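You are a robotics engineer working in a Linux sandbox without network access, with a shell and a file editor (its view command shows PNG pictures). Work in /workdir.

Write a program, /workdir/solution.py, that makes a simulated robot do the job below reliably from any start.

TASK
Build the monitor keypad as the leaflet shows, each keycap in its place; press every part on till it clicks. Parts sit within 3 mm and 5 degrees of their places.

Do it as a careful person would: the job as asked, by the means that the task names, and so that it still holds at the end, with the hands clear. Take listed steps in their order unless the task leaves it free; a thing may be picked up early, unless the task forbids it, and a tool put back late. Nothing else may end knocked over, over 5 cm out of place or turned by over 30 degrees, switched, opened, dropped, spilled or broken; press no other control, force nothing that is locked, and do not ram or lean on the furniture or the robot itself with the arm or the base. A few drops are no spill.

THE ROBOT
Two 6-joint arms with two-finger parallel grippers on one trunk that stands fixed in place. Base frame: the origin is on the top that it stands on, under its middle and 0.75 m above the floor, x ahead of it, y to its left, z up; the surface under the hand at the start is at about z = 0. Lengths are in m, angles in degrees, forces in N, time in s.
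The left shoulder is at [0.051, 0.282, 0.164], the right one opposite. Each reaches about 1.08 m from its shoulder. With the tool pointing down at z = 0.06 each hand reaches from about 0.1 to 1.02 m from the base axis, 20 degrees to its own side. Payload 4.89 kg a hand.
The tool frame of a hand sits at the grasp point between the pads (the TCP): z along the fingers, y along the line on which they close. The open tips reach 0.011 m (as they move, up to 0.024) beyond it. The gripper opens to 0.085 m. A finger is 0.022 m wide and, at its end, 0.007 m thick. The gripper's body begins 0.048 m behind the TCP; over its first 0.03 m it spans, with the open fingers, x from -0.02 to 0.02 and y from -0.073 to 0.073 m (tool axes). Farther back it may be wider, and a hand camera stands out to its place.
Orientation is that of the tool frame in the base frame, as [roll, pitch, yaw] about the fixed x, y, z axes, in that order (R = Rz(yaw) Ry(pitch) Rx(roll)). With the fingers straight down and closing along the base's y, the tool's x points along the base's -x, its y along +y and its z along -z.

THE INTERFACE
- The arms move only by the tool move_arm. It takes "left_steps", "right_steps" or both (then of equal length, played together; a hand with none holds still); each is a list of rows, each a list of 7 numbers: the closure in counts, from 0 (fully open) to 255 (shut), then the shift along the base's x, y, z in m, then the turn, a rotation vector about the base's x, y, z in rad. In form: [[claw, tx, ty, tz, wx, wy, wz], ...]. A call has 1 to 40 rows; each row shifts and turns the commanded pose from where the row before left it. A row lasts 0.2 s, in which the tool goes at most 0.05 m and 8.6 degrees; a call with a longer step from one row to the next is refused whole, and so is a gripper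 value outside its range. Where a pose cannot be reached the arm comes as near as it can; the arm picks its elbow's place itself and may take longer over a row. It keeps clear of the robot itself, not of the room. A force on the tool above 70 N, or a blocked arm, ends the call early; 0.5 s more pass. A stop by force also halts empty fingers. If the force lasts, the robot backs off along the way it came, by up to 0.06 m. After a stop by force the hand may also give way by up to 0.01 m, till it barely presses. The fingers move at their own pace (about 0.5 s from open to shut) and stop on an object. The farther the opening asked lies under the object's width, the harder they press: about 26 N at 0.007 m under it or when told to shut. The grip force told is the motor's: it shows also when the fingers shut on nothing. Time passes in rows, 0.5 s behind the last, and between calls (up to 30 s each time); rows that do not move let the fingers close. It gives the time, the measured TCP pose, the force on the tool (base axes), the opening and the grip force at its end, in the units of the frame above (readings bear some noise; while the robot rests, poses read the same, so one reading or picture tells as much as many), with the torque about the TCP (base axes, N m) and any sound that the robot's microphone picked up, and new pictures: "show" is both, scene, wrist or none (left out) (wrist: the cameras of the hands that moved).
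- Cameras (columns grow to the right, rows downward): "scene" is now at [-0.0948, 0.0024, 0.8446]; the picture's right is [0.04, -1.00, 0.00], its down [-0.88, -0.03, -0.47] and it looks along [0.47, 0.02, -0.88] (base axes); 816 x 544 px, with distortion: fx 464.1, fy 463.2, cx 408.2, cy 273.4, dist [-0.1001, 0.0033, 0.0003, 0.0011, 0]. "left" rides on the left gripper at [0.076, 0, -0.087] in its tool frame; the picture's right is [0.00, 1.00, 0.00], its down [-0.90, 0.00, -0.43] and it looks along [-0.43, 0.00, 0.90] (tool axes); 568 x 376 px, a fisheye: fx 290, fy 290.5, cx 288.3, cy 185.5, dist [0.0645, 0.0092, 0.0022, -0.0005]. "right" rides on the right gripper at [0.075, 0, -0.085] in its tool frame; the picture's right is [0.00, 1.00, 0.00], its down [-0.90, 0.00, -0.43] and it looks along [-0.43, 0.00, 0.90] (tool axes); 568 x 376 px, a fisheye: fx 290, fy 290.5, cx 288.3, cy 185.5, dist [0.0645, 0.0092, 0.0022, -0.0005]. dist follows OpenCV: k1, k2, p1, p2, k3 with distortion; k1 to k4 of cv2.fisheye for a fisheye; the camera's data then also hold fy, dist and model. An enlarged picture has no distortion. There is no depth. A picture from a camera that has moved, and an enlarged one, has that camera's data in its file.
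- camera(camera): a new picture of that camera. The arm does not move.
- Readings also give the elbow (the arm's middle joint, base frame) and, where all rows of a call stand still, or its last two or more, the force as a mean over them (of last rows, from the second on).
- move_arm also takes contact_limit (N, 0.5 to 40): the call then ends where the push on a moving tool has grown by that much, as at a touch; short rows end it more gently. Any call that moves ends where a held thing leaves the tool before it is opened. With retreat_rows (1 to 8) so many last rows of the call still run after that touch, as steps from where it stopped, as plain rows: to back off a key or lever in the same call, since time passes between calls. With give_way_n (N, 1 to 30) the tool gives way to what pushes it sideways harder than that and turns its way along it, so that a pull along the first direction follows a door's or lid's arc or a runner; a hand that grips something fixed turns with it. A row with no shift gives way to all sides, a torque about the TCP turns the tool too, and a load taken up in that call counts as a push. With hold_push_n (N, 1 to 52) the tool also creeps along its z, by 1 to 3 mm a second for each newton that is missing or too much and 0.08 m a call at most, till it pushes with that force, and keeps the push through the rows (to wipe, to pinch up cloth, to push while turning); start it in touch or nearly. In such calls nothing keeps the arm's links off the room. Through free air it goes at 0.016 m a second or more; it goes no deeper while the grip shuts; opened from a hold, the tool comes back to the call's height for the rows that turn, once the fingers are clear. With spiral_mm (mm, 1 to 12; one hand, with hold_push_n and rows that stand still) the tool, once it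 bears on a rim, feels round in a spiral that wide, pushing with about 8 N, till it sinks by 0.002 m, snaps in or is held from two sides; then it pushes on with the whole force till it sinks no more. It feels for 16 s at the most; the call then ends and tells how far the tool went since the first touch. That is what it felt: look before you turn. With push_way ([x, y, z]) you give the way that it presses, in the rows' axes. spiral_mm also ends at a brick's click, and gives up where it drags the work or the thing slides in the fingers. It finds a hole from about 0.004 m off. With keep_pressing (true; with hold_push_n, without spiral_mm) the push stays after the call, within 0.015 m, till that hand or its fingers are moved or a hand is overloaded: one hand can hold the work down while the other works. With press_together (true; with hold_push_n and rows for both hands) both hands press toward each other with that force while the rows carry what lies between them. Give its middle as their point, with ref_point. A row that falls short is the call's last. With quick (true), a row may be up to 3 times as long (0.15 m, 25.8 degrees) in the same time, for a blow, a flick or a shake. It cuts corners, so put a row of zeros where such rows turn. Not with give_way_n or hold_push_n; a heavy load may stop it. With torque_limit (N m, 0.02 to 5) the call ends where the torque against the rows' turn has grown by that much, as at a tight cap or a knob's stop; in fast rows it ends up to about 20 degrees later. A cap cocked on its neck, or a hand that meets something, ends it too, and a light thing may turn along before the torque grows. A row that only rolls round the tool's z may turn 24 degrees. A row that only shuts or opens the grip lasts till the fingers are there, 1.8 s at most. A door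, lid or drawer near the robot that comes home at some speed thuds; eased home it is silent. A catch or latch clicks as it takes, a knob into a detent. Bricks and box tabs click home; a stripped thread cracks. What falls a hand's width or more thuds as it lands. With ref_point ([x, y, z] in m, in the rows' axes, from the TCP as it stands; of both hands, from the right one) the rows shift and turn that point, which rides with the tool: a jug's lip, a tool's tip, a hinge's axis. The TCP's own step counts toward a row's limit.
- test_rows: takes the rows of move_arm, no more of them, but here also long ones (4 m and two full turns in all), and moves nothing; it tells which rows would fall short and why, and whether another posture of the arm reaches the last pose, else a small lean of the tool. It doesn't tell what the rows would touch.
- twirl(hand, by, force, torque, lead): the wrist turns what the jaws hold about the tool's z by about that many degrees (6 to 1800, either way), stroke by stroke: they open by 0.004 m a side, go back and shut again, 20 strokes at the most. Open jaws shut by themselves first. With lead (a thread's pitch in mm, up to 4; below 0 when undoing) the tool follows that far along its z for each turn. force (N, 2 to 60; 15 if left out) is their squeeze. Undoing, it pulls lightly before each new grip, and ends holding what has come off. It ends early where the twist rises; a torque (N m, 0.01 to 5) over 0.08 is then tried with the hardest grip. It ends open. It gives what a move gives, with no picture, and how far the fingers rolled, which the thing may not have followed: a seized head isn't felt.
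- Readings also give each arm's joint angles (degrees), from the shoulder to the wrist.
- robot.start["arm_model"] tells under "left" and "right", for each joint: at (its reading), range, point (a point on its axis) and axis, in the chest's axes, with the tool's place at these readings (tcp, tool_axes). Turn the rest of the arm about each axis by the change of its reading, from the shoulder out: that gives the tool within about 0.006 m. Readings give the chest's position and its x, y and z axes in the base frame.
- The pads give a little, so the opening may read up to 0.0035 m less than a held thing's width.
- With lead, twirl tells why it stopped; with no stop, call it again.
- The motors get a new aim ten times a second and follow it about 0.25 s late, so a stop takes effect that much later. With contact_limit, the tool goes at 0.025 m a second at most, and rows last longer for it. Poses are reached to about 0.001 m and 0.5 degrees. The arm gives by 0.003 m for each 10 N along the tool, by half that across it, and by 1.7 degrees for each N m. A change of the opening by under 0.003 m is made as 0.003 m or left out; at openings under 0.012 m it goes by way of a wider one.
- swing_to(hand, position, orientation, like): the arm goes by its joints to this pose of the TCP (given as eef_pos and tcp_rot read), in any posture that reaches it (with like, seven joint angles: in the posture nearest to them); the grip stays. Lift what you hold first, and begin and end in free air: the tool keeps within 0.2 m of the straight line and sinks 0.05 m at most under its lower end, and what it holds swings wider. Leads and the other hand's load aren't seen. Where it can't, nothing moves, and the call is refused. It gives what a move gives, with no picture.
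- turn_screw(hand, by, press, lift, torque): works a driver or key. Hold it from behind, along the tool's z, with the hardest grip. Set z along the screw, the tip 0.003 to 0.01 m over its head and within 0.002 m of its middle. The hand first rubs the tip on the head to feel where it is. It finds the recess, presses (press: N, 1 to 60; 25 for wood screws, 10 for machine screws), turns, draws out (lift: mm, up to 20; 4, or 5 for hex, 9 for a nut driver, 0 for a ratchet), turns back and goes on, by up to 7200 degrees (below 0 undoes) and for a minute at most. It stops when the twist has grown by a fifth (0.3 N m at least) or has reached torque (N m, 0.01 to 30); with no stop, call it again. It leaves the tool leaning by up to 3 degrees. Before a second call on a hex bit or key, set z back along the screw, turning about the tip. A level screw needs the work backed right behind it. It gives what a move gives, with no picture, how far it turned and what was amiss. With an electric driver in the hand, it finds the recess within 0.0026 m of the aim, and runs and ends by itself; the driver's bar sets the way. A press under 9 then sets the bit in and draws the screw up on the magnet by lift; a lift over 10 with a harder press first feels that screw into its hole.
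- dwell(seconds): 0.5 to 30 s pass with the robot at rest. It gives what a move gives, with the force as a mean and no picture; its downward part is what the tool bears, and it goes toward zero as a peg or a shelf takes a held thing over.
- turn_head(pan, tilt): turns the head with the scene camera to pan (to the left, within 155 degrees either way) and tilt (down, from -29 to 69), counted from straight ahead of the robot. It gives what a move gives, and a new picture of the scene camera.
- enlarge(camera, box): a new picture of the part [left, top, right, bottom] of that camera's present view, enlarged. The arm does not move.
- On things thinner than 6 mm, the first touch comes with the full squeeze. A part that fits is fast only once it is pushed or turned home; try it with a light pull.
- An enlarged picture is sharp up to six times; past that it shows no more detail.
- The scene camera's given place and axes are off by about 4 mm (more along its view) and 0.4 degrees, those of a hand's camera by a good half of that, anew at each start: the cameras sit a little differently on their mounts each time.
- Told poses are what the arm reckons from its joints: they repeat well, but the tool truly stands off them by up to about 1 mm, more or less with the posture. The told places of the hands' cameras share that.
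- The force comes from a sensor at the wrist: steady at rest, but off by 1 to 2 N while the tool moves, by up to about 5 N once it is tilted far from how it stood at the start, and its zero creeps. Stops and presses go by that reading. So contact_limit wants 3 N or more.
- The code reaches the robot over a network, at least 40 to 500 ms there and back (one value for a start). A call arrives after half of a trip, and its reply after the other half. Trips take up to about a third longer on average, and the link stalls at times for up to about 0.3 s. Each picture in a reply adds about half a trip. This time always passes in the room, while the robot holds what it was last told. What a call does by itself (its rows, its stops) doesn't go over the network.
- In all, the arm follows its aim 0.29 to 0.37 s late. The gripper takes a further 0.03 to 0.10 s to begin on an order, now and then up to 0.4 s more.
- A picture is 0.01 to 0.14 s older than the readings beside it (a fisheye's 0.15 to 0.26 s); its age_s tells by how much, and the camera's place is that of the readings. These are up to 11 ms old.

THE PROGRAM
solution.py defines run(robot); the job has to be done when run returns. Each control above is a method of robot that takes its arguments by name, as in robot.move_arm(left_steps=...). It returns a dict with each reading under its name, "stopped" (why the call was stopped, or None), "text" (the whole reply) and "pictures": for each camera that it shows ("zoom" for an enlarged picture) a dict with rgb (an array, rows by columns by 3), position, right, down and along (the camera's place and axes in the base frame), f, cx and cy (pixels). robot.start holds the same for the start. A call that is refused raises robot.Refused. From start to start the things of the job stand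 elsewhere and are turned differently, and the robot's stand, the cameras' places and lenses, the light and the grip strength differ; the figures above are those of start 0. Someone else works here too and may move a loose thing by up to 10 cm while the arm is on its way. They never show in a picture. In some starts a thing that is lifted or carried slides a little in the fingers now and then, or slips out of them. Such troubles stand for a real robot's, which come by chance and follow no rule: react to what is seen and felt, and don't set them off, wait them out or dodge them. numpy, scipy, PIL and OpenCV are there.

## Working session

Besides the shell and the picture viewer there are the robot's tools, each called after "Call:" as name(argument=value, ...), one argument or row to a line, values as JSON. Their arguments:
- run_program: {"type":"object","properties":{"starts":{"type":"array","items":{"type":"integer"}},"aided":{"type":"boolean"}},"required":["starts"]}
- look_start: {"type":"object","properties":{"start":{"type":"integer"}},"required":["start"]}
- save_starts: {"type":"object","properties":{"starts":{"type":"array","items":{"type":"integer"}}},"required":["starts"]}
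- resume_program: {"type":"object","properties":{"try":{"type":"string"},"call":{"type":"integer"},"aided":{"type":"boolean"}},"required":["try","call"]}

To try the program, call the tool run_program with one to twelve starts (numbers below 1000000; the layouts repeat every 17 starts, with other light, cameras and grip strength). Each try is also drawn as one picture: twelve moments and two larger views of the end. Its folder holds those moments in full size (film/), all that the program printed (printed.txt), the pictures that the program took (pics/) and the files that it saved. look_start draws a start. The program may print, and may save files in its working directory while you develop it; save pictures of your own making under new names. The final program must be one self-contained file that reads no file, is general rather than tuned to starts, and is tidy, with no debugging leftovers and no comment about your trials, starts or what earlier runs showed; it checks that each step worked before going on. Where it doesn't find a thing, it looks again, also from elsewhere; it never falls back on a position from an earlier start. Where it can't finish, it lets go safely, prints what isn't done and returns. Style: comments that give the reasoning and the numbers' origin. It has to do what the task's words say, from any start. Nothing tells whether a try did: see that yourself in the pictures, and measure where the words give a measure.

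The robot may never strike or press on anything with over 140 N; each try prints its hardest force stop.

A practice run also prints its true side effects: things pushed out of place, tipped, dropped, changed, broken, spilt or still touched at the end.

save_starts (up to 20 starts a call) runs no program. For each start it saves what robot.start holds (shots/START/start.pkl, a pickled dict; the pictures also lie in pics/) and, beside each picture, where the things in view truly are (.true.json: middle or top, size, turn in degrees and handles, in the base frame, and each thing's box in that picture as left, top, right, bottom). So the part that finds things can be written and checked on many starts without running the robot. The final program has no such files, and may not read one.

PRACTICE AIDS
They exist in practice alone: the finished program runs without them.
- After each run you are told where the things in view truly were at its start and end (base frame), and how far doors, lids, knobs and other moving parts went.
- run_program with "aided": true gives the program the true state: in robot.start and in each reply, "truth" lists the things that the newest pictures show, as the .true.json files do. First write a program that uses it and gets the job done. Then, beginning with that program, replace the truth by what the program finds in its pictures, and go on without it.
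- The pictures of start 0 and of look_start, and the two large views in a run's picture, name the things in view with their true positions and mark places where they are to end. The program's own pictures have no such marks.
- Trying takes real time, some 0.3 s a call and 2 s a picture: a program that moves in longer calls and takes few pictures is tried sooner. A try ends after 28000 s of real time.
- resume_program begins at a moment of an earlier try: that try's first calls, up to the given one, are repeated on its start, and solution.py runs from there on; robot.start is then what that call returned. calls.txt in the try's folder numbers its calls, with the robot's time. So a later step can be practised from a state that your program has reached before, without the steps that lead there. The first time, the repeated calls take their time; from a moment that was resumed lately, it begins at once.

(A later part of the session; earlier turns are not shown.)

View /tmp/a.png

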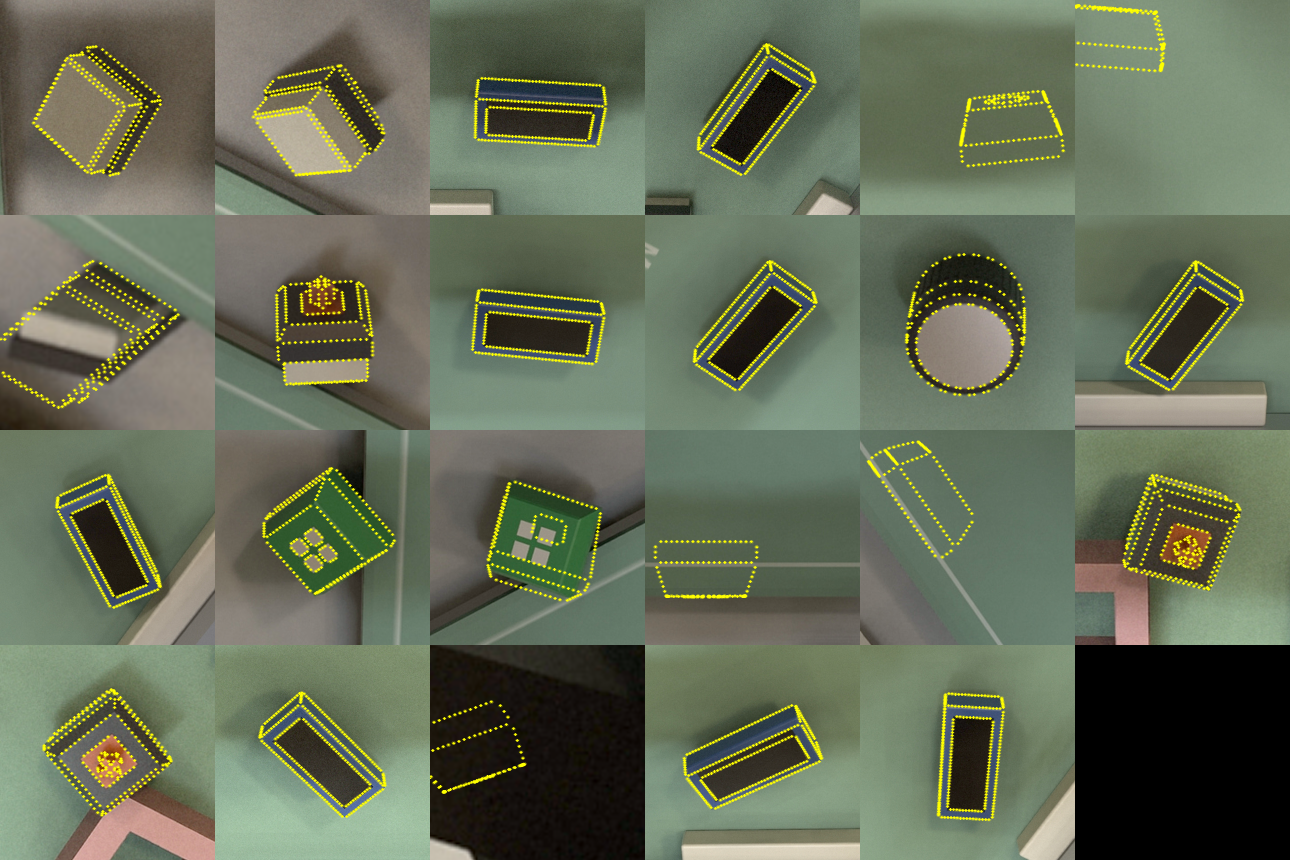

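```bash
cd /workdir && ls -la . src dev tools && wc -l src/*.py dev/*.py && cat src/00_head.py src/10_geom.py src/20_shapes.py src/25_kit.py
```

```text
.:
total 44
drwxr-xr-x  9 agent agent 4096 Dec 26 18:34 .
drwxr-xr-x 22 root  root  4096 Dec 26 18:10 ..
drwxr-xr-x  2 agent agent 4096 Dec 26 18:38 dev
drwxr-xr-x  2 agent agent 4096 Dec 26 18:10 pics
drwxr-xr-x 16 agent agent 4096 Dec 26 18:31 runs
drwxr-xr-x 19 agent agent 4096 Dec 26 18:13 shots
-rw-r--r--  1 agent agent 4719 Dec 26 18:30 solution.py
drwxr-xr-x  2 agent agent 4096 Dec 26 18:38 src
drwxr-xr-x  3 agent agent 4096 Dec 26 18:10 start0
drwxr-xr-x  2 agent agent 4096 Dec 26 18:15 tools

dev:
total 64
drwxr-xr-x 2 agent agent 4096 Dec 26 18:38 .
drwxr-xr-x 9 agent agent 4096 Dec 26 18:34 ..
-rw-r--r-- 1 agent agent 2467 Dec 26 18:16 base.py
-rw-r--r-- 1 agent agent 2297 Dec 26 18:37 col.py
-rw-r--r-- 1 agent agent 2027 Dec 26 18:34 dims.py
-rw-r--r-- 1 agent agent 3051 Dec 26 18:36 dims2.py
-rw-r--r-- 1 agent agent 4494 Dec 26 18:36 dims3.py
-rw-r--r-- 1 agent agent 1340 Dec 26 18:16 e1.py
-rw-r--r-- 1 agent agent 2608 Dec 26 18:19 e2.py
-rw-r--r-- 1 agent agent 1266 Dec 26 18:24 e3.py
-rw-r--r-- 1 agent agent 2252 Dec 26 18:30 e4.py
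-rw-r--r-- 1 agent agent 4725 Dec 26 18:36 mounts.pkl
-rw-r--r-- 1 agent agent 1654 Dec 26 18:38 tfind.py
-rw-r--r-- 1 agent agent 1340 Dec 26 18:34 vis.py

src:
total 48
drwxr-xr-x 2 agent agent 4096 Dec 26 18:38 .
drwxr-xr-x 9 agent agent 4096 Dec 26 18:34 ..
-rw-r--r-- 1 agent agent  198 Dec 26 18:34 00_head.py
-rw-r--r-- 1 agent agent 1617 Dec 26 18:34 10_geom.py
-rw-r--r-- 1 agent agent 4319 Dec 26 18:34 20_shapes.py
-rw-r--r-- 1 agent agent 1664 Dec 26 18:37 25_kit.py
-rw-r--r-- 1 agent agent 5871 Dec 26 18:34 30_view.py
-rw-r--r-- 1 agent agent  838 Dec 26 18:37 35_paint.py
-rw-r--r-- 1 agent agent 6573 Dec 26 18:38 36_find.py

tools:
total 12
drwxr-xr-x 2 agent agent 4096 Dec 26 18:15 .
drwxr-xr-x 9 agent agent 4096 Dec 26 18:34 ..
-rw-r--r-- 1 agent agent  622 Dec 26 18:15 grid.py
    9 src/00_head.py
   67 src/10_geom.py
   97 src/20_shapes.py
   31 src/25_kit.py
  111 src/30_view.py
   14 src/35_paint.py
  128 src/36_find.py
   42 dev/base.py
   35 dev/col.py
   28 dev/dims.py
   55 dev/dims2.py
   62 dev/dims3.py
   25 dev/e1.py
   51 dev/e2.py
   16 dev/e3.py
   33 dev/e4.py
   26 dev/tfind.py
   27 dev/vis.py
  857 total
import itertools

import cv2
import numpy as np
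from scipy import ndimage
from scipy.optimize import least_squares
from scipy.spatial import ConvexHull
from scipy.spatial.transform import Rotation


# ---------------------------------------------------------------- poses (4 x 4, mm and degrees)

X, Y, Z = np.eye(3)


def pose(rot=None, at=(0, 0, 0)):
    out = np.eye(4)
    out[:3, :3] = np.eye(3) if rot is None else rot
    out[:3, 3] = at
    return out


def turn(axis, degrees):
    return Rotation.from_rotvec(unit(axis) * np.radians(degrees)).as_matrix()


def unit(v):
    v = np.asarray(v, float)
    return v / (np.linalg.norm(v, axis=-1, keepdims=True) + 1e-12)


def inverse(t):
    return pose(t[:3, :3].T, -t[:3, :3].T @ t[:3, 3])


def apply(t, points):
    return np.asarray(points, float) @ t[:3, :3].T + t[:3, 3]


def shifted(t, by):
    return pose(t[:3, :3], t[:3, 3] + by)


def twist(d):
    """The pose for a shift d[:3] and a rotation vector d[3:] in degrees."""
    return pose(Rotation.from_rotvec(d[3:], degrees=True).as_matrix(), d[:3])


def rotvec(rot):
    return Rotation.from_matrix(rot).as_rotvec(degrees=True)


def angle(a, b):
    return np.degrees(np.arccos(np.clip(unit(a) @ unit(b), -1, 1)))


def swing(a, b):
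    """The smallest rotation that takes direction a to direction b."""
    axis = np.cross(a, b)
    if np.linalg.norm(axis) < 1e-9:
        axis = np.cross(a, X if abs(unit(a)[0]) < 0.9 else Y)
    return turn(axis, angle(a, b))


def heading(v):
    return np.degrees(np.arctan2(v[1], v[0]))


def wrap(degrees, period=360.0):
    return (degrees + period / 2) % period - period / 2


def pointing_down(yaw):
    """Fingers straight down; at yaw 0 they close along y with the camera toward the robot."""
    return turn(Z, yaw) @ np.diag([-1.0, 1.0, -1.0])


# ---------------------------------------------------------------- shapes


def rectangle(w, d=None, at=(0, 0)):
    return np.array([[1, 1], [-1, 1], [-1, -1], [1, -1]]) * [w / 2, (d or w) / 2] + at


def circle(diameter, at=(0, 0), sides=24):
    a = np.arange(sides) * 2 * np.pi / sides
    return np.c_[np.cos(a), np.sin(a)] * diameter / 2 + at


class Solid:
    """A convex body through outlines at rising heights; a single outline makes a flat mark."""

    def __init__(self, colour, *rings, underside=False):
        self.colour, self.flat = colour, len(rings) == 1
        n = len(rings[0][1])
        self.corners = np.vstack([np.c_[outline, np.full(n, z)] for z, outline in rings])
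        self.levels = rings[0][0], rings[-1][0]
        ring = np.arange(n)
        if self.flat:
            self.faces = [ring[::-1] if underside else ring]
        else:
            self.faces = [ring[::-1], ring + n * (len(rings) - 1)]
            self.faces += [np.array([i, (i + 1) % n, (i + 1) % n + n, i + n]) + n * k
                           for k in range(len(rings) - 1) for i in range(n)]
        self.normals = unit([np.cross(self.corners[f], self.corners[np.roll(f, -1)]).sum(0)
                             for f in self.faces])
        self.offsets = np.array([m @ self.corners[f[0]] for m, f in zip(self.normals, self.faces)])

    def edge_samples(self, pitch):
        """Rows of: point, direction, both adjoining normals, and 1 on a rounded side, whose
        edges show only as its outline."""
        sides = {}
        for normal, face in zip(self.normals, self.faces):
            for i, j in zip(face, np.roll(face, -1)):
                sides.setdefault((min(i, j), max(i, j)), []).append(normal)
        rows = []
        for (i, j), normals in sides.items():
            a, b = self.corners[i], self.corners[j]
            rounded = not self.flat and len(self.faces[0]) > 8 and a[2] != b[2]
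            count = max(1, int(np.linalg.norm(b - a) / pitch))
            for s in (np.arange(count) + 1) / (count + 1):
                rows.append([*(a + s * (b - a)), *unit(b - a), *normals[0], *normals[-1], rounded])
        return np.array(rows, float)

    def hides(self, points, eye):
        """Which of the points lie behind this body, seen from the eye."""
        height = points @ self.normals.T - self.offsets + 0.05
        rate = (eye - points) @ self.normals.T
        with np.errstate(divide="ignore", invalid="ignore"):
            crossing = -height / rate
        enter = np.where(rate < 0, crossing, 0).max(1)
        leave = np.where(rate >= 0, crossing, 1).min(1)
        return np.maximum(enter, 0) < leave

    def distance(self, points):
        """Distance from the body: exact in front of a face, too small beyond an edge."""
        return (points @ self.normals.T - self.offsets).max(-1)


class Shape:
    """Solids stacked along z, with the origin in the middle of the underside."""

    def __init__(self, solids, symmetry=1, pitch=1.0):
        self.solids, self.symmetry = solids, symmetry
        self.bodies = [s for s in solids if not s.flat]
        self.corners = np.vstack([s.corners for s in self.bodies or solids])
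        self.middle = (self.corners.min(0) + self.corners.max(0)) / 2
        self.radius = np.linalg.norm(self.corners - self.middle, axis=1).max()
        self.edges = np.vstack([s.edge_samples(pitch) for s in solids])
        self.colours = sorted({s.colour for s in solids})

    def visible_edges(self, eye):
        points, to_eye = self.edges[:, :3], eye - self.edges[:, :3]
        first = (self.edges[:, 6:9] * to_eye).sum(1) > 0
        second = (self.edges[:, 9:12] * to_eye).sum(1) > 0
        seen = np.where(self.edges[:, 12] > 0, first ^ second, first | second)
        seen[seen] = ~self.hides(points[seen], eye)
        return self.edges[seen, :3], self.edges[seen, 3:6]

    def hides(self, points, eye):
        hidden = np.zeros(len(points), bool)
        for body in self.bodies:
            hidden |= body.hides(points, eye)
        return hidden

    def distance(self, points):
        return np.min([body.distance(points) for body in self.bodies], axis=0)


def box(colour, size, at=(0, 0, 0)):
    outline = rectangle(size[0], size[1], at[:2])
    return Solid(colour, (at[2], outline), (at[2] + size[2], outline))


# ---------------------------------------------------------------- the kit, measured with the hand cameras


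def mark(colour, z, outline, underside=False):
    return Solid(colour, (z, outline), underside=underside)


def keycap(colour, *symbol):
    shell = Solid(colour, (0, rectangle(18)), (3.7, rectangle(18)), (9.6, rectangle(14.2)))
    socket = mark("dim " + colour, -0.02, rectangle(5.9), underside=True)
    return Shape([shell, socket] + [mark(ink, 9.7, outline) for ink, outline in symbol], symmetry=4)


SHAPES = {
    "switch": Shape([Solid("white", (0, rectangle(13)), (0.5, rectangle(14)), (5.5, rectangle(14))),
                     Solid("black", (5.5, rectangle(15.6)), (9.6, rectangle(15.6)), (12.1, rectangle(12.4))),
                     mark("orange", 12.2, rectangle(7)),
                     box("orange", (4, 1.25, 3.7), (0, 0, 12.3)),
                     box("orange", (1.25, 4, 3.7), (0, 0, 12.3))], symmetry=4),
    "display": Shape([box("gold", (9.7, 2.3, 5.5)), box("navy", (36, 16, 8.9), (0, 0, 5.5)),
                      mark("black", 14.7, rectangle(30, 11))], symmetry=2),
    "knob": Shape([Solid("black", (0, circle(20.1)), (11, circle(20.1)), (15.3, circle(19.4))),
                   mark("silver", 15.7, circle(16.2))], symmetry=24),
    "yellow": keycap("yellow", ("black", circle(3.5, sides=12))),
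    "blue": keycap("blue", ("white", rectangle(8.2)), ("blue", rectangle(5.8))),
    "green": keycap("green", *[("white", rectangle(3, at=(x, y))) for x in (-2, 2) for y in (-2, 2)]),
    "red": keycap("red", ("white", circle(8.2, sides=16)), ("red", circle(5.8, sides=16))),
}
CAPS = ("yellow", "blue", "green", "red")
```

```bash
cd /workdir && cat src/30_view.py src/35_paint.py src/36_find.py
```

```text
# ---------------------------------------------------------------- pictures and fitting


def camera_pose(picture):
    axes = np.array([picture["right"], picture["down"], picture["along"]], float).T
    return pose(Rotation.from_matrix(axes).as_matrix(), 1000 * np.asarray(picture["position"]))


class View:
    """An enlarged picture, which is a pinhole camera's. `mount` corrects the camera's told pose."""

    def __init__(self, picture, mount=None):
        self.rgb = np.asarray(picture["rgb"], np.float32)
        self.told = camera_pose(picture)
        self.f, self.centre = picture["f"], np.array([picture["cx"], picture["cy"]])
        self.size = np.array(self.rgb.shape[1::-1])
        # The root evens out the grain and lifts the faint edges between dark faces.
        self.tones = cv2.GaussianBlur(np.sqrt(self.rgb + 4), (0, 0), 1.0)
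        self.set_mount(np.eye(4) if mount is None else mount)

    def set_mount(self, mount):
        self.pose = self.told @ mount
        self.eye = self.pose[:3, 3]

    def project(self, points):
        local = (np.asarray(points, float) - self.eye) @ self.pose[:3, :3]
        return self.f * local[..., :2] / local[..., 2:] + self.centre

    def on_level(self, pixel, z):
        ray = self.pose[:3, :3] @ np.r_[(pixel - self.centre) / self.f, 1]
        return self.eye + ray * (z - self.eye[2]) / ray[2]

    def scale(self, point):
        """Pixels to the millimetre at that point."""
        return self.f / ((point - self.eye) @ self.pose[:3, 2])

    def inside(self, pixels, margin=0):
        return ((pixels > margin) & (pixels < self.size - 1 - margin)).all(-1)


def match_edges(view, shape, place, reach, hiding=()):
    """Pairs the shape's visible edge points with the nearest edges of the picture, up to
    `reach` mm away. Gives the points, the lines' normals and places, and the weights."""
    points, ways = shape.visible_edges(apply(inverse(place), view.eye))
    world = apply(place, points)
    scale = view.scale(apply(place, shape.middle))
    span = max(3.0, reach * scale)
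    pixels = view.project(world)
    along = view.project(world + 0.1 * ways @ place[:3, :3].T) - pixels
    keep = view.inside(pixels, span + 2) & (np.linalg.norm(along, axis=1) > 0.025 * scale)
    for other, other_place in hiding:
        back = inverse(other_place)
        keep &= ~other.hides(apply(back, world), apply(back, view.eye))
    points, pixels, along = points[keep], pixels[keep], unit(along[keep])
    normals = along[:, ::-1] * [1, -1]
    if not len(points):
        return points, normals, np.zeros(0), np.zeros(0)
    step = max(0.5, span / 16)
    offsets = np.arange(-np.ceil(span / step) - 2, np.ceil(span / step) + 3) * step
    lines = pixels[:, None] + offsets[:, None] * normals[:, None]
    profile = sum(cv2.remap(view.tones, np.float32(lines + side * scale * along[:, None]), None,
                            cv2.INTER_LINEAR, borderMode=cv2.BORDER_REPLICATE)
                  for side in (-0.3, -0.15, 0, 0.15, 0.3)) / 5
    slope = np.linalg.norm(profile[:, 2:] - profile[:, :-2], axis=2) / (2 * step)
    left, mid, right = slope[:, :-2], slope[:, 1:-1], slope[:, 2:]
    floor = 0.03 + np.percentile(slope, 35) * 2
    # Strength counts only up to a point, so that a faint edge nearby beats a bold one far off.
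    merit = mid ** 2 / (mid ** 2 + floor ** 2) * (mid >= left) * (mid > right)
    best = (merit * mid ** 0.25 * np.exp(-(offsets[2:-2] / span) ** 2)).argmax(1)
    at = np.arange(len(points)), best
    peak = (left[at] - right[at]) / (2 * np.minimum(left[at] - 2 * mid[at] + right[at], -1e-6))
    found = offsets[2:-2][best] + np.clip(peak, -1, 1) * step
    return points, normals, (pixels * normals).sum(1) + found, merit[at] ** 2


def fit_edges(views, shape, place, reaches=(1.6, 1.0, 0.6, 0.35, 0.35), prior=None, hiding=()):
    """Moves the shape till its edges lie on those of the pictures. `prior` is the expected pose
    with its spread along and about the shape's own axes. Gives the pose and the share of the
    edges that the pictures bear out."""
    centre = pose(at=shape.middle)
    expected, spread = prior or (place, [30] * 6)
    stiffness = 1 / np.asarray(spread, float)
    support = 0.0
    for reach in reaches:
        matches = [(view, *match_edges(view, shape, place, reach, hiding)) for view in views]
        if sum(len(m[1]) for m in matches) < 12:
            return place, 0.0
        for _ in range(3):
            rows, errors, weights, limits = [], [], [], []
            for view, points, normals, lines, weight in matches:
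                to_camera = inverse(view.pose) @ place
                local = apply(to_camera, points)
                flat = (normals * local[:, :2]).sum(1) / local[:, 2]
                pull = np.c_[normals, -flat] @ to_camera[:3, :3]
                rows.append(np.c_[pull, np.radians(np.cross(points - shape.middle, pull))])
                errors.append(((lines - normals @ view.centre) / view.f - flat) * local[:, 2])
                weights.append(weight)
                limits.append(np.maximum(reach / 4, 0.6 * local[:, 2] / view.f))
            rows, errors, limits = np.vstack(rows), np.hstack(errors), np.hstack(limits)
            weights = np.hstack(weights) / (1 + (errors / limits) ** 2) ** 2
            support = np.mean(weights > 0.15)
            # Neighbouring samples share their errors: each counts as good to four times the limit.
            weights = weights / (4 * limits) ** 2
            off = inverse(place @ centre) @ expected @ centre
            off = np.r_[off[:3, 3], rotvec(off[:3, :3])]
            step = np.linalg.solve((rows.T * weights) @ rows + np.diag(stiffness ** 2),
                                   (rows.T * weights) @ errors + stiffness ** 2 * off)
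            place = place @ centre @ twist(step) @ inverse(centre)
    return place, support


def paint(view, shape, place, corner, zoom, size):
    """The shape as the view would show it, as numbers of its colours (from 1; 0 is the ground).
    The drawing begins at pixel `corner` of the view and has `zoom` pixels to each of its own."""
    eye = apply(inverse(place), view.eye)
    labels = np.zeros((size, size), np.uint8)
    # The solids are stacked, so the order of their heights is also their order in depth.
    for solid in sorted(shape.solids, key=lambda s: -max(s.levels[0] - eye[2], eye[2] - s.levels[1])):
        if solid.flat and solid.normals[0] @ eye < solid.offsets[0]:
            continue
        outline = np.int32(16 * zoom * (view.project(apply(place, solid.corners)) - corner))
        cv2.fillConvexPoly(labels, cv2.convexHull(outline), 1 + shape.colours.index(solid.colour), shift=4)
    return labels


# Colours as log brightness, log red/green and log blue/green, less those of the green board in the
# same picture, which takes out the light and the camera's cast. Each has a mean and a spread.
PART_COLOURS = {
    "black": ((-1.2, 0.24, 0.04), (0.33, 0.09, 0.10)),
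    "white": ((0.1, 0.26, 0.0), (0.38, 0.07, 0.11)),
    "silver": ((0.05, 0.29, 0.05), (0.35, 0.05, 0.07)),
    "orange": ((-0.65, 0.93, -0.38), (0.38, 0.16, 0.22)),
    "gold": ((-0.5, 0.5, -0.6), (0.45, 0.12, 0.25)),
    "navy": ((-0.7, -0.07, 0.5), (0.35, 0.08, 0.14)),
    "yellow": ((-0.45, 0.46, -1.05), (0.38, 0.08, 0.28)),
    "blue": ((-0.6, -0.2, 0.57), (0.35, 0.10, 0.13)),
    "green": ((-0.8, -0.4, -0.46), (0.35, 0.11, 0.13)),
    "red": ((-0.7, 1.17, -0.05), (0.35, 0.18, 0.12)),
}
PART_COLOURS.update({"dim " + c: (np.subtract(PART_COLOURS[c][0], (0.5, 0, 0)), (0.5, 0.2, 0.3)) for c in CAPS})
# With the share that each takes of the surroundings.
GROUND_COLOURS = [
    (0.5, (-0.1, 0.01, 0.0), (0.3, 0.04, 0.06)),      # board
    (0.3, (-0.05, 0.26, 0.09), (0.3, 0.04, 0.06)),    # table, case and its nest
    (0.03, (-0.2, 0.52, 0.13), (0.4, 0.06, 0.06)),    # pink holders
    (0.05, (-0.8, 0.45, 0.0), (0.25, 0.05, 0.06)),    # the robot's brown pad
]
SURE = 3.0  # no single pixel counts for more than this log ratio
# Tilts about a side's edge at which the parts come to rest or lean; the fit finds the rest.
TILTS = (0, 25, 55, 86, 110, 138, 180)


def log_colour(rgb):
    logs = np.log(rgb + 6)
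    return np.stack([logs.mean(-1), logs[..., 0] - logs[..., 1], logs[..., 2] - logs[..., 1]], -1)


def board_colour(rgb):
    """The green board's colour in this picture, or None if too little of it shows."""
    colours = log_colour(cv2.resize(rgb, None, fx=0.125, fy=0.125, interpolation=cv2.INTER_AREA))
    green = (colours[..., 1] < -0.05) & (colours[..., 1] > -0.4) & (np.abs(colours[..., 2] + 0.2) < 0.18)
    return np.median(colours[green], axis=0) if green.mean() > 0.1 else None


def density(colours, mean, spread):
    """A bell with long tails, for glare and coloured shadows."""
    far = (((colours - np.float32(mean)) / np.float32(spread)) ** 2).sum(-1)
    return (1 + far / 8) ** -5.5 / (15 * np.prod(spread))


def evidence(rgb, board, names):
    """For each named colour, how much likelier every pixel is that colour than the surroundings."""
    colours = log_colour(rgb) - np.float32(board)
    ground = 0.02 + sum(share * density(colours, *colour) for share, *colour in GROUND_COLOURS)
    return [np.float32(np.clip(np.log(density(colours, *PART_COLOURS[n]) / ground), -SURE, SURE))
            for n in names]


def attitudes(shape, step):
    """Rotations that cover the ways in which a part can lie."""
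    axes = (X, Y) if shape.symmetry == 2 else (X,)
    for axis, tilt in itertools.product(axes, TILTS):
        level = tilt % 180 == 0
        if not level or axis is X:
            for yaw in np.arange(0, 360 / shape.symmetry if level else 360, step):
                yield turn(Z, yaw) @ turn(axis, tilt)


class Patch:
    """The surroundings of a point in a view, with the evidence for one shape's colours."""

    def __init__(self, view, shape, near, radius, fineness):
        self.view, self.shape, self.near, self.fineness = view, shape, near, fineness
        self.zoom = fineness / view.scale(near)
        self.inner = 2 * int(1.15 * shape.radius * fineness) + 1
        self.margin = int(radius * fineness)
        self.size = self.inner + 2 * self.margin
        self.corner = view.project(near) - self.size // 2 / self.zoom
        warp = np.c_[np.eye(2), -self.corner] * self.zoom
        soft = cv2.GaussianBlur(view.rgb, (0, 0), max(0.6, 0.4 / self.zoom))
        rgb = cv2.warpAffine(soft, warp, (self.size,) * 2, borderValue=(0, 0, 0))
        shown = cv2.warpAffine(np.ones(soft.shape[:2], np.float32), warp, (self.size,) * 2) > 0.99
        self.maps = [m * shown for m in evidence(rgb, view.board, shape.colours)]

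    def guesses(self, level, step):
        """For each attitude, the place on that level where its colours fit best; the best first."""
        found = []
        for rot in attitudes(self.shape, step):
            place = pose(rot, self.near - rot @ self.shape.middle)
            place[2, 3] += level - apply(place, self.shape.corners)[:, 2].min()
            middle = apply(place, self.shape.middle)
            corner = self.view.project(middle) - self.inner // 2 / self.zoom
            labels = paint(self.view, self.shape, place, corner, self.zoom, self.inner)
            total = sum(cv2.matchTemplate(m, np.float32(labels == i + 1), cv2.TM_CCORR)
                        for i, m in enumerate(self.maps))
            _, score, _, at = cv2.minMaxLoc(total)
            pixel = self.corner + (np.array(at) + self.inner // 2) / self.zoom
            found.append((score, shifted(place, self.view.on_level(pixel, middle[2]) - middle)))
        return [place for _, place in sorted(found, key=lambda f: -f[0])]

    def agreement(self, place):
        """The evidence within the shape's outline, as a share of what an upright part could give."""
        labels = paint(self.view, self.shape, place, self.corner, self.zoom, self.size)
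        total = sum(m[labels == i + 1].sum() for i, m in enumerate(self.maps))
        footprint = np.prod(np.ptp(self.shape.corners, axis=0)[:2])
        return total / (SURE * footprint * self.fineness ** 2)


def difference(shape, a, b):
    """The angle between two poses of a shape, given its symmetry."""
    return min(np.linalg.norm(rotvec(a[:3, :3].T @ b[:3, :3] @ turn(Z, 360 * k / shape.symmetry)))
               for k in range(shape.symmetry))


def recognise(view, shape, near, radius, level, tries=8, fineness=2.0, step=12, depth=6.0):
    """The pose in which the shape best explains the picture near a point, with its agreement in
    colour and in edges. Several unlike guesses are refined, as outlines alone can mislead."""
    patch = Patch(view, shape, near, radius, fineness)
    tried, best = [], None
    for guess in patch.guesses(level, step):
        if any(difference(shape, guess, other) < 22 for other in tried):
            continue
        tried.append(guess)
        place, edges = fit_edges([view], shape, guess, (2.0, 1.5, 1.0, 0.7, 0.5, 0.5),
                                 prior=(guess, [depth] * 3 + [15] * 3))
        result = patch.agreement(place), edges, place
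        if best is None or result[0] + result[1] > best[0] + best[1]:
            best = result
        if len(tried) == tries:
            break
    return best
```

```bash
cd /workdir && cat dev/base.py dev/e4.py dev/vis.py dev/dims2.py dev/tfind.py tools/grid.py
```

```text
import numpy as np, cv2, pickle
from scipy.spatial.transform import Rotation as Rot
np.set_printoptions(precision=4, suppress=True, linewidth=200)
def down(yaw):
    """tool pointing down; yaw=0: tool x along base -x (camera toward the robot)"""
    return Rot.from_euler('z',yaw,degrees=True).as_matrix()@np.diag([-1.,1,-1])
class H:
    def __init__(s,robot):
        s.r=robot; s.last=robot.start; s.grip={'left':0,'right':0}
    def pose(s,h):
        return np.array(s.last[h+'_eef_pos']), Rot.from_euler('xyz',s.last[h+'_tcp_rot'],degrees=True).as_matrix()
    def move(s,h,rows,**k):
        s.last=s.r.move_arm(**{h+'_steps':[[float(x) for x in r] for r in rows]},**k); return s.last
    def goto(s,h,p=None,R=None,grip=None,step=0.04,still=1,**k):
        p0,R0=s.pose(h)
        if grip is not None: s.grip[h]=grip
        d=np.zeros(3) if p is None else np.array(p)-p0
        w=np.zeros(3) if R is None else Rot.from_matrix(R@R0.T).as_rotvec()
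        n=int(max(1,np.ceil(np.linalg.norm(d)/step),np.ceil(np.degrees(np.linalg.norm(w))/8)))
        return s.move(h,[[s.grip[h],*(d/n),*(w/n)]]*n+[[s.grip[h],0,0,0,0,0,0]]*still,**k)
    def rel(s,h,d,n=1,still=0,**k):
        return s.move(h,[[s.grip[h],*(np.array(d)/n),0,0,0]]*n+[[s.grip[h],0,0,0,0,0,0]]*still,**k)
    def jaw(s,h,g,**k):
        s.grip[h]=g
        return s.move(h,[[g,0,0,0,0,0,0]],**k)
    def st(s,h,tag=''):
        l=s.last
        ex={k:v for k,v in l.items() if not k.startswith(('left','right','chest','head')) and k not in('text','pictures','truth','time_s','arm_model') and v is not None}
        print(tag,'t=%.1f'%l['time_s'],l[h+'_eef_pos'],l[h+'_tcp_rot'],'F',l[h+'_wrist_force'],'w',l[h+'_grip_width'],l[h+'_gripper_force'],ex)
    def zoom(s,h,X,half=47):
        p,R=s.pose(h)
        c=s.r.start['pictures'][h]
        p0=np.array(s.r.start[h+'_eef_pos']);R0=Rot.from_euler('xyz',s.r.start[h+'_tcp_rot'],degrees=True).as_matrix()
        Xs=R0@(R.T@(np.array(X)-p))+p0
        d=Xs-c['position']; x,y,z=d@c['right'],d@c['down'],d@c['along']
        r=np.hypot(x,y); th=np.arctan2(r,z); k=c['dist']; td=th*(1+k[0]*th**2+k[1]*th**4+k[2]*th**6+k[3]*th**8)
        u=c['f']*td*x/r+c['cx']; v=c['fy']*td*y/r+c['cy']
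        hv=half*376/568
        u=np.clip(u,half,568-half); v=np.clip(v,hv,376-hv)
        return s.r.enlarge(camera=h,box=[int(u-half),int(v-hv),int(u+half),int(v+hv)])
def truth(robot,key):
    return [t for t in robot.start['truth'] if key in t['name']]
def sproj(p, X):
    d=np.array(X)-p['position']; x=d@p['right']/(d@p['along']); y=d@p['down']/(d@p['along'])
    k=p['dist']; r2=x*x+y*y; s=1+k[0]*r2+k[1]*r2*r2
    return p['f']*x*s+p['cx'], p['fy']*y*s+p['cy']
def pack(p):
    p=dict(p); p['rgb']=cv2.imencode('.jpg',p['rgb'],[cv2.IMWRITE_JPEG_QUALITY,98,cv2.IMWRITE_JPEG_SAMPLING_FACTOR,cv2.IMWRITE_JPEG_SAMPLING_FACTOR_444])[1]; return p
def run(robot):
    h=H(robot); D=[]
    T=[t for t in robot.start['truth'] if any(k in t['name'] for k in('switch','keycap','display','knob'))]
    L=truth(robot,'leaflet')[0]['centre']
    cs=truth(robot,'case'); case=np.array(cs[0]['centre']) if cs else np.array([round((L[0]-0.268-0.028)/0.05)*0.05+0.028,round((L[1]+0.005)/0.05)*0.05-0.005,0.022])
    for hand,sg in (('left',1),('right',-1)):
        p,_=h.pose(hand); h.goto(hand,[p[0],p[1],0.36]); h.goto(hand,[0.45,sg*0.36,0.36])
    r=robot.turn_head(pan=0,tilt=62); p=r['pictures']['scene']
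    D.append(dict(what='scene',pic=pack(p)))
    for x in (0.48,0.22):
        for y in (0.29,0,-0.29):
            u,v=sproj(p,[x,y,0.01])
            D.append(dict(what='tile',pic=pack(robot.enlarge(camera='scene',box=[int(u-102),int(v-68),int(u+102),int(v+68)])['pictures']['zoom'])))
    for hand,sg in (('left',1),('right',-1)):
        h.goto(hand,[0.35,sg*0.25,0.2])
        for yaw,z,off in ((0,0.10,(0.02,0)),(-90,0.10,(0,-0.02)),(90,0.10,(0,0.02))):
            h.goto(hand,[case[0]+off[0],case[1]+sg*off[1],z],down(sg*yaw),still=2)
            D.append(dict(what='case',hand=hand,pic=pack(h.zoom(hand,case,half=170)['pictures']['zoom'])))
        for t in T:
            c=np.array(t['centre'])
            if (c[1]>-0.03)!=(sg>0) or np.hypot(c[0]-0.06,c[1]-sg*0.42)<0.27: continue
            h.goto(hand,[c[0]-0.01,c[1],0.085],down(0),still=2)
            D.append(dict(what='part',t=t,hand=hand,pic=pack(h.zoom(hand,c,half=75)['pictures']['zoom'])))
            h.goto(hand,[c[0]-0.01,c[1],0.085],down(-60*sg),still=2)
            D.append(dict(what='part',t=t,hand=hand,pic=pack(h.zoom(hand,c,half=75)['pictures']['zoom'])))
        h.goto(hand,[0.35,sg*0.3,0.2],down(0)); h.goto(hand,[0.45,sg*0.36,0.36])
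    pickle.dump(dict(D=D,truth=robot.start['truth'],case=case),open('data.pkl','wb'))
import glob,pickle,json
def loadsrc(upto='99'):
    g={}
    for f in sorted(glob.glob('/workdir/src/*.py')):
        if f.split('/')[-1][:2]<=upto: exec(compile(open(f).read(),f,'exec'),g)
    return g
def draw(g,view,items,crop=None,size=400,gain=1.0):
    import cv2,numpy as np
    if crop is None: c=view.size/2; half=view.size[0]/2
    else: c=view.project(crop[0]); half=crop[1]*view.scale(crop[0])
    k=size/2/half; M=np.array([[k,0,size/2-k*c[0]],[0,k,size/2-k*c[1]]])
    im=cv2.warpAffine(view.rgb,M,(size,size),flags=cv2.INTER_CUBIC)
    im=np.clip(255*(np.clip(im*gain,0,255)/200)**0.75,0,255).astype(np.uint8)[...,::-1].copy()
    for shape,place in items:
        p,_=shape.visible_edges(g['apply'](g['inverse'](place),view.eye))
        for u in (view.project(g['apply'](place,p))-c)*k+size/2: cv2.circle(im,(int(u[0]*16),int(u[1]*16)),14,(0,255,255),-1,cv2.LINE_AA,4)
    return im
def sheet(ims,cols,path='/tmp/a.png'):
    import cv2,numpy as np
    ims=list(ims)+[np.zeros_like(ims[0])]*(-len(ims)%cols)
    cv2.imwrite(path,np.vstack([np.hstack(ims[i:i+cols]) for i in range(0,len(ims),cols)]))
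def loadpic(path):
    import cv2,numpy as np
    j=json.load(open(path[:-4]+'.json')); j['rgb']=cv2.imread(path)[...,::-1]; return j
def unpack(p):
    import cv2
    p=dict(p); p['rgb']=cv2.imdecode(p['rgb'],1); return p
import sys; sys.path.insert(0,'/workdir/dev')
from vis import *
g=loadsrc('30'); globals().update(g)
np.set_printoptions(precision=2, suppress=True, linewidth=200)
R=rectangle
def case(p):
    S=[Solid('dark',(p['hs'],circle(p['ds'],(sx*75,sy*17),16))) for sx in(-1,1) for sy in(-1,1)]
    for k in range(4):
        at=(p['w0']+k*p['pitch'],0)
        S+=[Solid('dark',(0,R(p['wo'],at=at)))]
    S+=[Solid('dark',(0,R(p['sl'],p['sw'],(p['s0'],0))))]
    return S
def shaft(p):
    at=(p['k0'],p['ky'])
    return [Solid('steel',(0,circle(p['dn'],at,6)@np.eye(2) if 0 else circle(p['dn'],(0,0),6)[:,::-1][::-1]+at),(p['hn'],circle(p['dn'],(0,0),6)[:,::-1][::-1]+at)),
            Solid('steel',(p['hn'],circle(p['dk'],at,16)),(p['hk']-.6,circle(p['dk'],at,16)),(p['hk'],circle(p['dk']-1.2,at,16)))]
P=dict(hs=0.1,ds=3.75,w0=-22,pitch=19.05,wo=16,sl=12.1,sw=4.5,s0=-56,k0=63,ky=0,dn=12,hn=2,dk=6,hk=12)
def rect_align(v,T,S):
    k=2; xs,ys=np.meshgrid(np.arange(-92,92,1/k),np.arange(-34,34,1/k))
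    uv=v.project(apply(T,np.stack([xs,ys,0*xs],-1))).astype(np.float32)
    im=cv2.remap(v.tones.mean(2),uv,None,cv2.INTER_LINEAR,borderMode=cv2.BORDER_REPLICATE)
    im=im-cv2.GaussianBlur(im,(0,0),8*k)
    t=np.ones((44*k,160*k),np.float32)
    for s in S: cv2.fillConvexPoly(t,np.int32((s.corners[:,:2]+[80,22])*k*16),0,8,4)
    t=t-cv2.GaussianBlur(t,(0,0),8*k)
    r=cv2.matchTemplate(im,t,cv2.TM_CCOEFF_NORMED); _,m,_,l=cv2.minMaxLoc(r)
    return T@pose(at=(l[0]/k-12,l[1]/k-12,0)),m
def calibrate(views,T):
    sh=Shape(case(P)[:4]); fits=[]
    for v in views:
        T1,m=max((rect_align(v,shifted(T,dz*Z),case(P)) for dz in range(-10,9,2)),key=lambda a:a[1])
        T1,s=fit_edges([v],sh,T1,prior=(T1,[5,5,5,.5,.5,2])); fits.append(T1)
    x=np.zeros(12)
    for it in range(1):
        M=[match_edges(v,sh,t,.5) for v,t in zip(views,fits)]
        def f(x):
            out=[]
            for v,(pts,n,l,w) in zip(views,M):
                v.set_mount(twist(x[:6])); e=((v.project(apply(T@twist(x[6:]),pts))*n).sum(1)-l)/v.scale(T[:3,3])*w**.5; out.append(e)
            return np.hstack(out+[x[8:11]*[30,100,100],x[:6]*[.1,.1,.1,1.2,1.2,1.2]])
        r=least_squares(f,x,loss='soft_l1',f_scale=.15); x=r.x; f(x)
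    return twist(x[:6]),T@twist(x[6:]),x,np.abs(r.fun).mean()
if __name__=='__main__':
  out={}
  for s in (4,6,8,13,10,29):
    d=pickle.load(open(f'/workdir/runs/007_start{s}/data.pkl','rb'))
    T=pose(turn(Z,-90),np.r_[d['case'][:2]*1000,25])
    for hand in('left','right'):
        views=[View(unpack(e['pic'])) for e in d['D'] if e['what']=='case' and e['hand']==hand]
        m,T1,x,res=calibrate(views,T); print(s,hand,x,'%.3f'%res); out[s,hand]=m,T1
  D,S=pickle.load(open('/workdir/runs/006_start0/caseviews.pkl','rb'))
  for hand in('left','right'):
    views=[View(e['pic']) for e in D if e['hand']==hand and e['half']==170]
    m,T1,x,res=calibrate([views[i] for i in (0,1,4,5)],pose(turn(Z,-90),(328,-5,25))); print(0,hand,x,'%.3f'%res); out[0,hand]=m,T1
  pickle.dump(out,open('/workdir/dev/mounts.pkl','wb'))
import sys,time; sys.path.insert(0,'/workdir/dev')
from vis import *
g=loadsrc('39'); globals().update(g)
np.set_printoptions(precision=1, suppress=True, linewidth=200)
M=pickle.load(open('/workdir/dev/mounts.pkl','rb'))
def kind(n): return 'switch' if 'switch' in n else 'display' if 'display' in n else 'knob' if 'knob' in n else n.split()[0]
ims=[]; rng=np.random.default_rng(0); t0=time.time(); n=0; st={}
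for s in (4,6,8,13,10,29):
    d=pickle.load(open(f'/workdir/runs/007_start{s}/data.pkl','rb')); last=None
    for e in d['D']:
        if e['what']=='case': last=board_colour(unpack(e['pic'])['rgb'].astype(np.float32))
        if e['what']!='part': continue
        t=e['t']; m,Tc=M[s,e['hand']]; off=Tc[:3,3]-np.r_[d['case'][:2]*1000,25]; v=View(unpack(e['pic']),m); k=kind(t['name']); sh=SHAPES[k]
        v.board=board_colour(v.rgb); v.board=last if v.board is None else v.board
        c=np.array(t['centre'])*1000+off
        a,sup,T=recognise(v,sh,c+np.r_[rng.uniform(-6,6,2),0],12,7); n+=1
        err=apply(T,sh.middle)-c; tilt=angle(T[:3,2],Z); dy=wrap(heading(T[:3,0])-t['yaw'],360/sh.symmetry)
        bad=np.abs(err).max()>1.6 or abs(tilt-t['tilt'])>3 or (abs(dy)>3 and k!='knob' and not t['tilt'])
        if not bad: st.setdefault(k,[]).append((a,sup,np.abs(err).max(),abs(tilt-t['tilt'])))
        if bad or t['tilt']:
            print(len(ims),s,k,'%.2f %.2f'%(a,sup),err,'tilt %.1f/%d dyaw %.1f'%(tilt,t['tilt'],dy))
            ims.append(draw(g,v,[(sh,T)],(c,sh.radius*1.5),215))
print((time.time()-t0)/n,n)
np.set_printoptions(precision=2)
for k,v in st.items(): print(k,len(v),np.min(v,0),np.mean(v,0))
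sheet(ims[:24],6)
import sys, cv2, numpy as np
# usage: grid.py out cols scale files...
out,cols,sc=sys.argv[1],int(sys.argv[2]),float(sys.argv[3]); ims=[cv2.imread(f) for f in sys.argv[4:]]
ims=[cv2.resize(i,None,fx=sc,fy=sc,interpolation=cv2.INTER_AREA if sc<1 else cv2.INTER_CUBIC) for i in ims]
h=max(i.shape[0] for i in ims); w=max(i.shape[1] for i in ims)
rows=-(-len(ims)//cols); G=np.zeros((rows*h,cols*w,3),np.uint8)
for k,i in enumerate(ims):
    G[k//cols*h:k//cols*h+i.shape[0],k%cols*w:k%cols*w+i.shape[1]]=i
    cv2.putText(G,sys.argv[4+k].split('/')[-1][:-4],(k%cols*w+3,k//cols*h+12),0,0.4,(0,255,255),1)
cv2.imwrite(out,G)
```

View /workdir/start0/pics/000_scene.png

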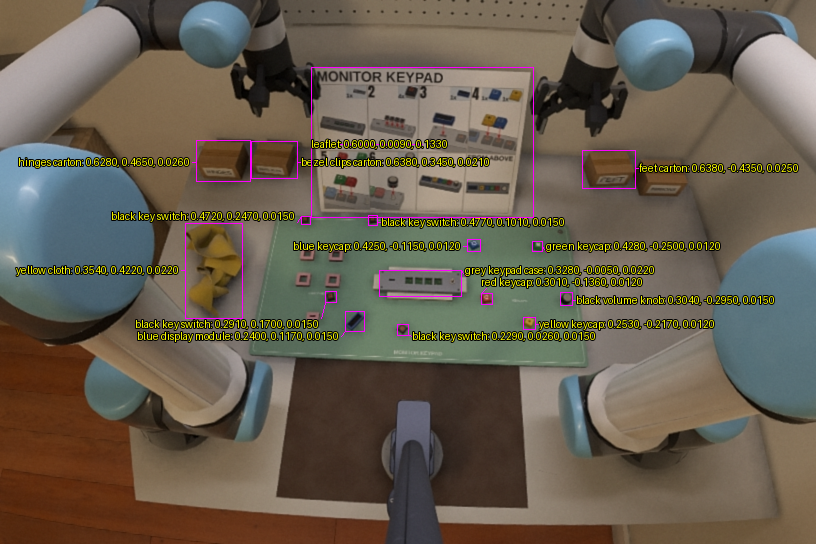

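```bash
cd /workdir && ls shots/0 shots/0/pics runs; python3 -c "
import json,glob
for f in glob.glob('shots/0/pics/*scene*.true.json'):
    for t in json.load(open(f)): print(t)
" 2>&1 | cut -c1-330; nproc; free -g
```

```text
runs:
002_start0
003_start13
003_start4
003_start6
003_start8
004_start0
005_start0
006_start0
007_start10
007_start13
007_start29
007_start4
007_start6
007_start8

shots/0:
pics
start.pkl

shots/0/pics:
000_left.json
000_left.png
000_left.true.json
000_right.json
000_right.png
000_right.true.json
000_scene.json
000_scene.png
000_scene.true.json
time_s
things
2
               total        used        free      shared  buff/cache   available
Mem:               3           0           3           0           0           3
Swap:              0           0           0
```

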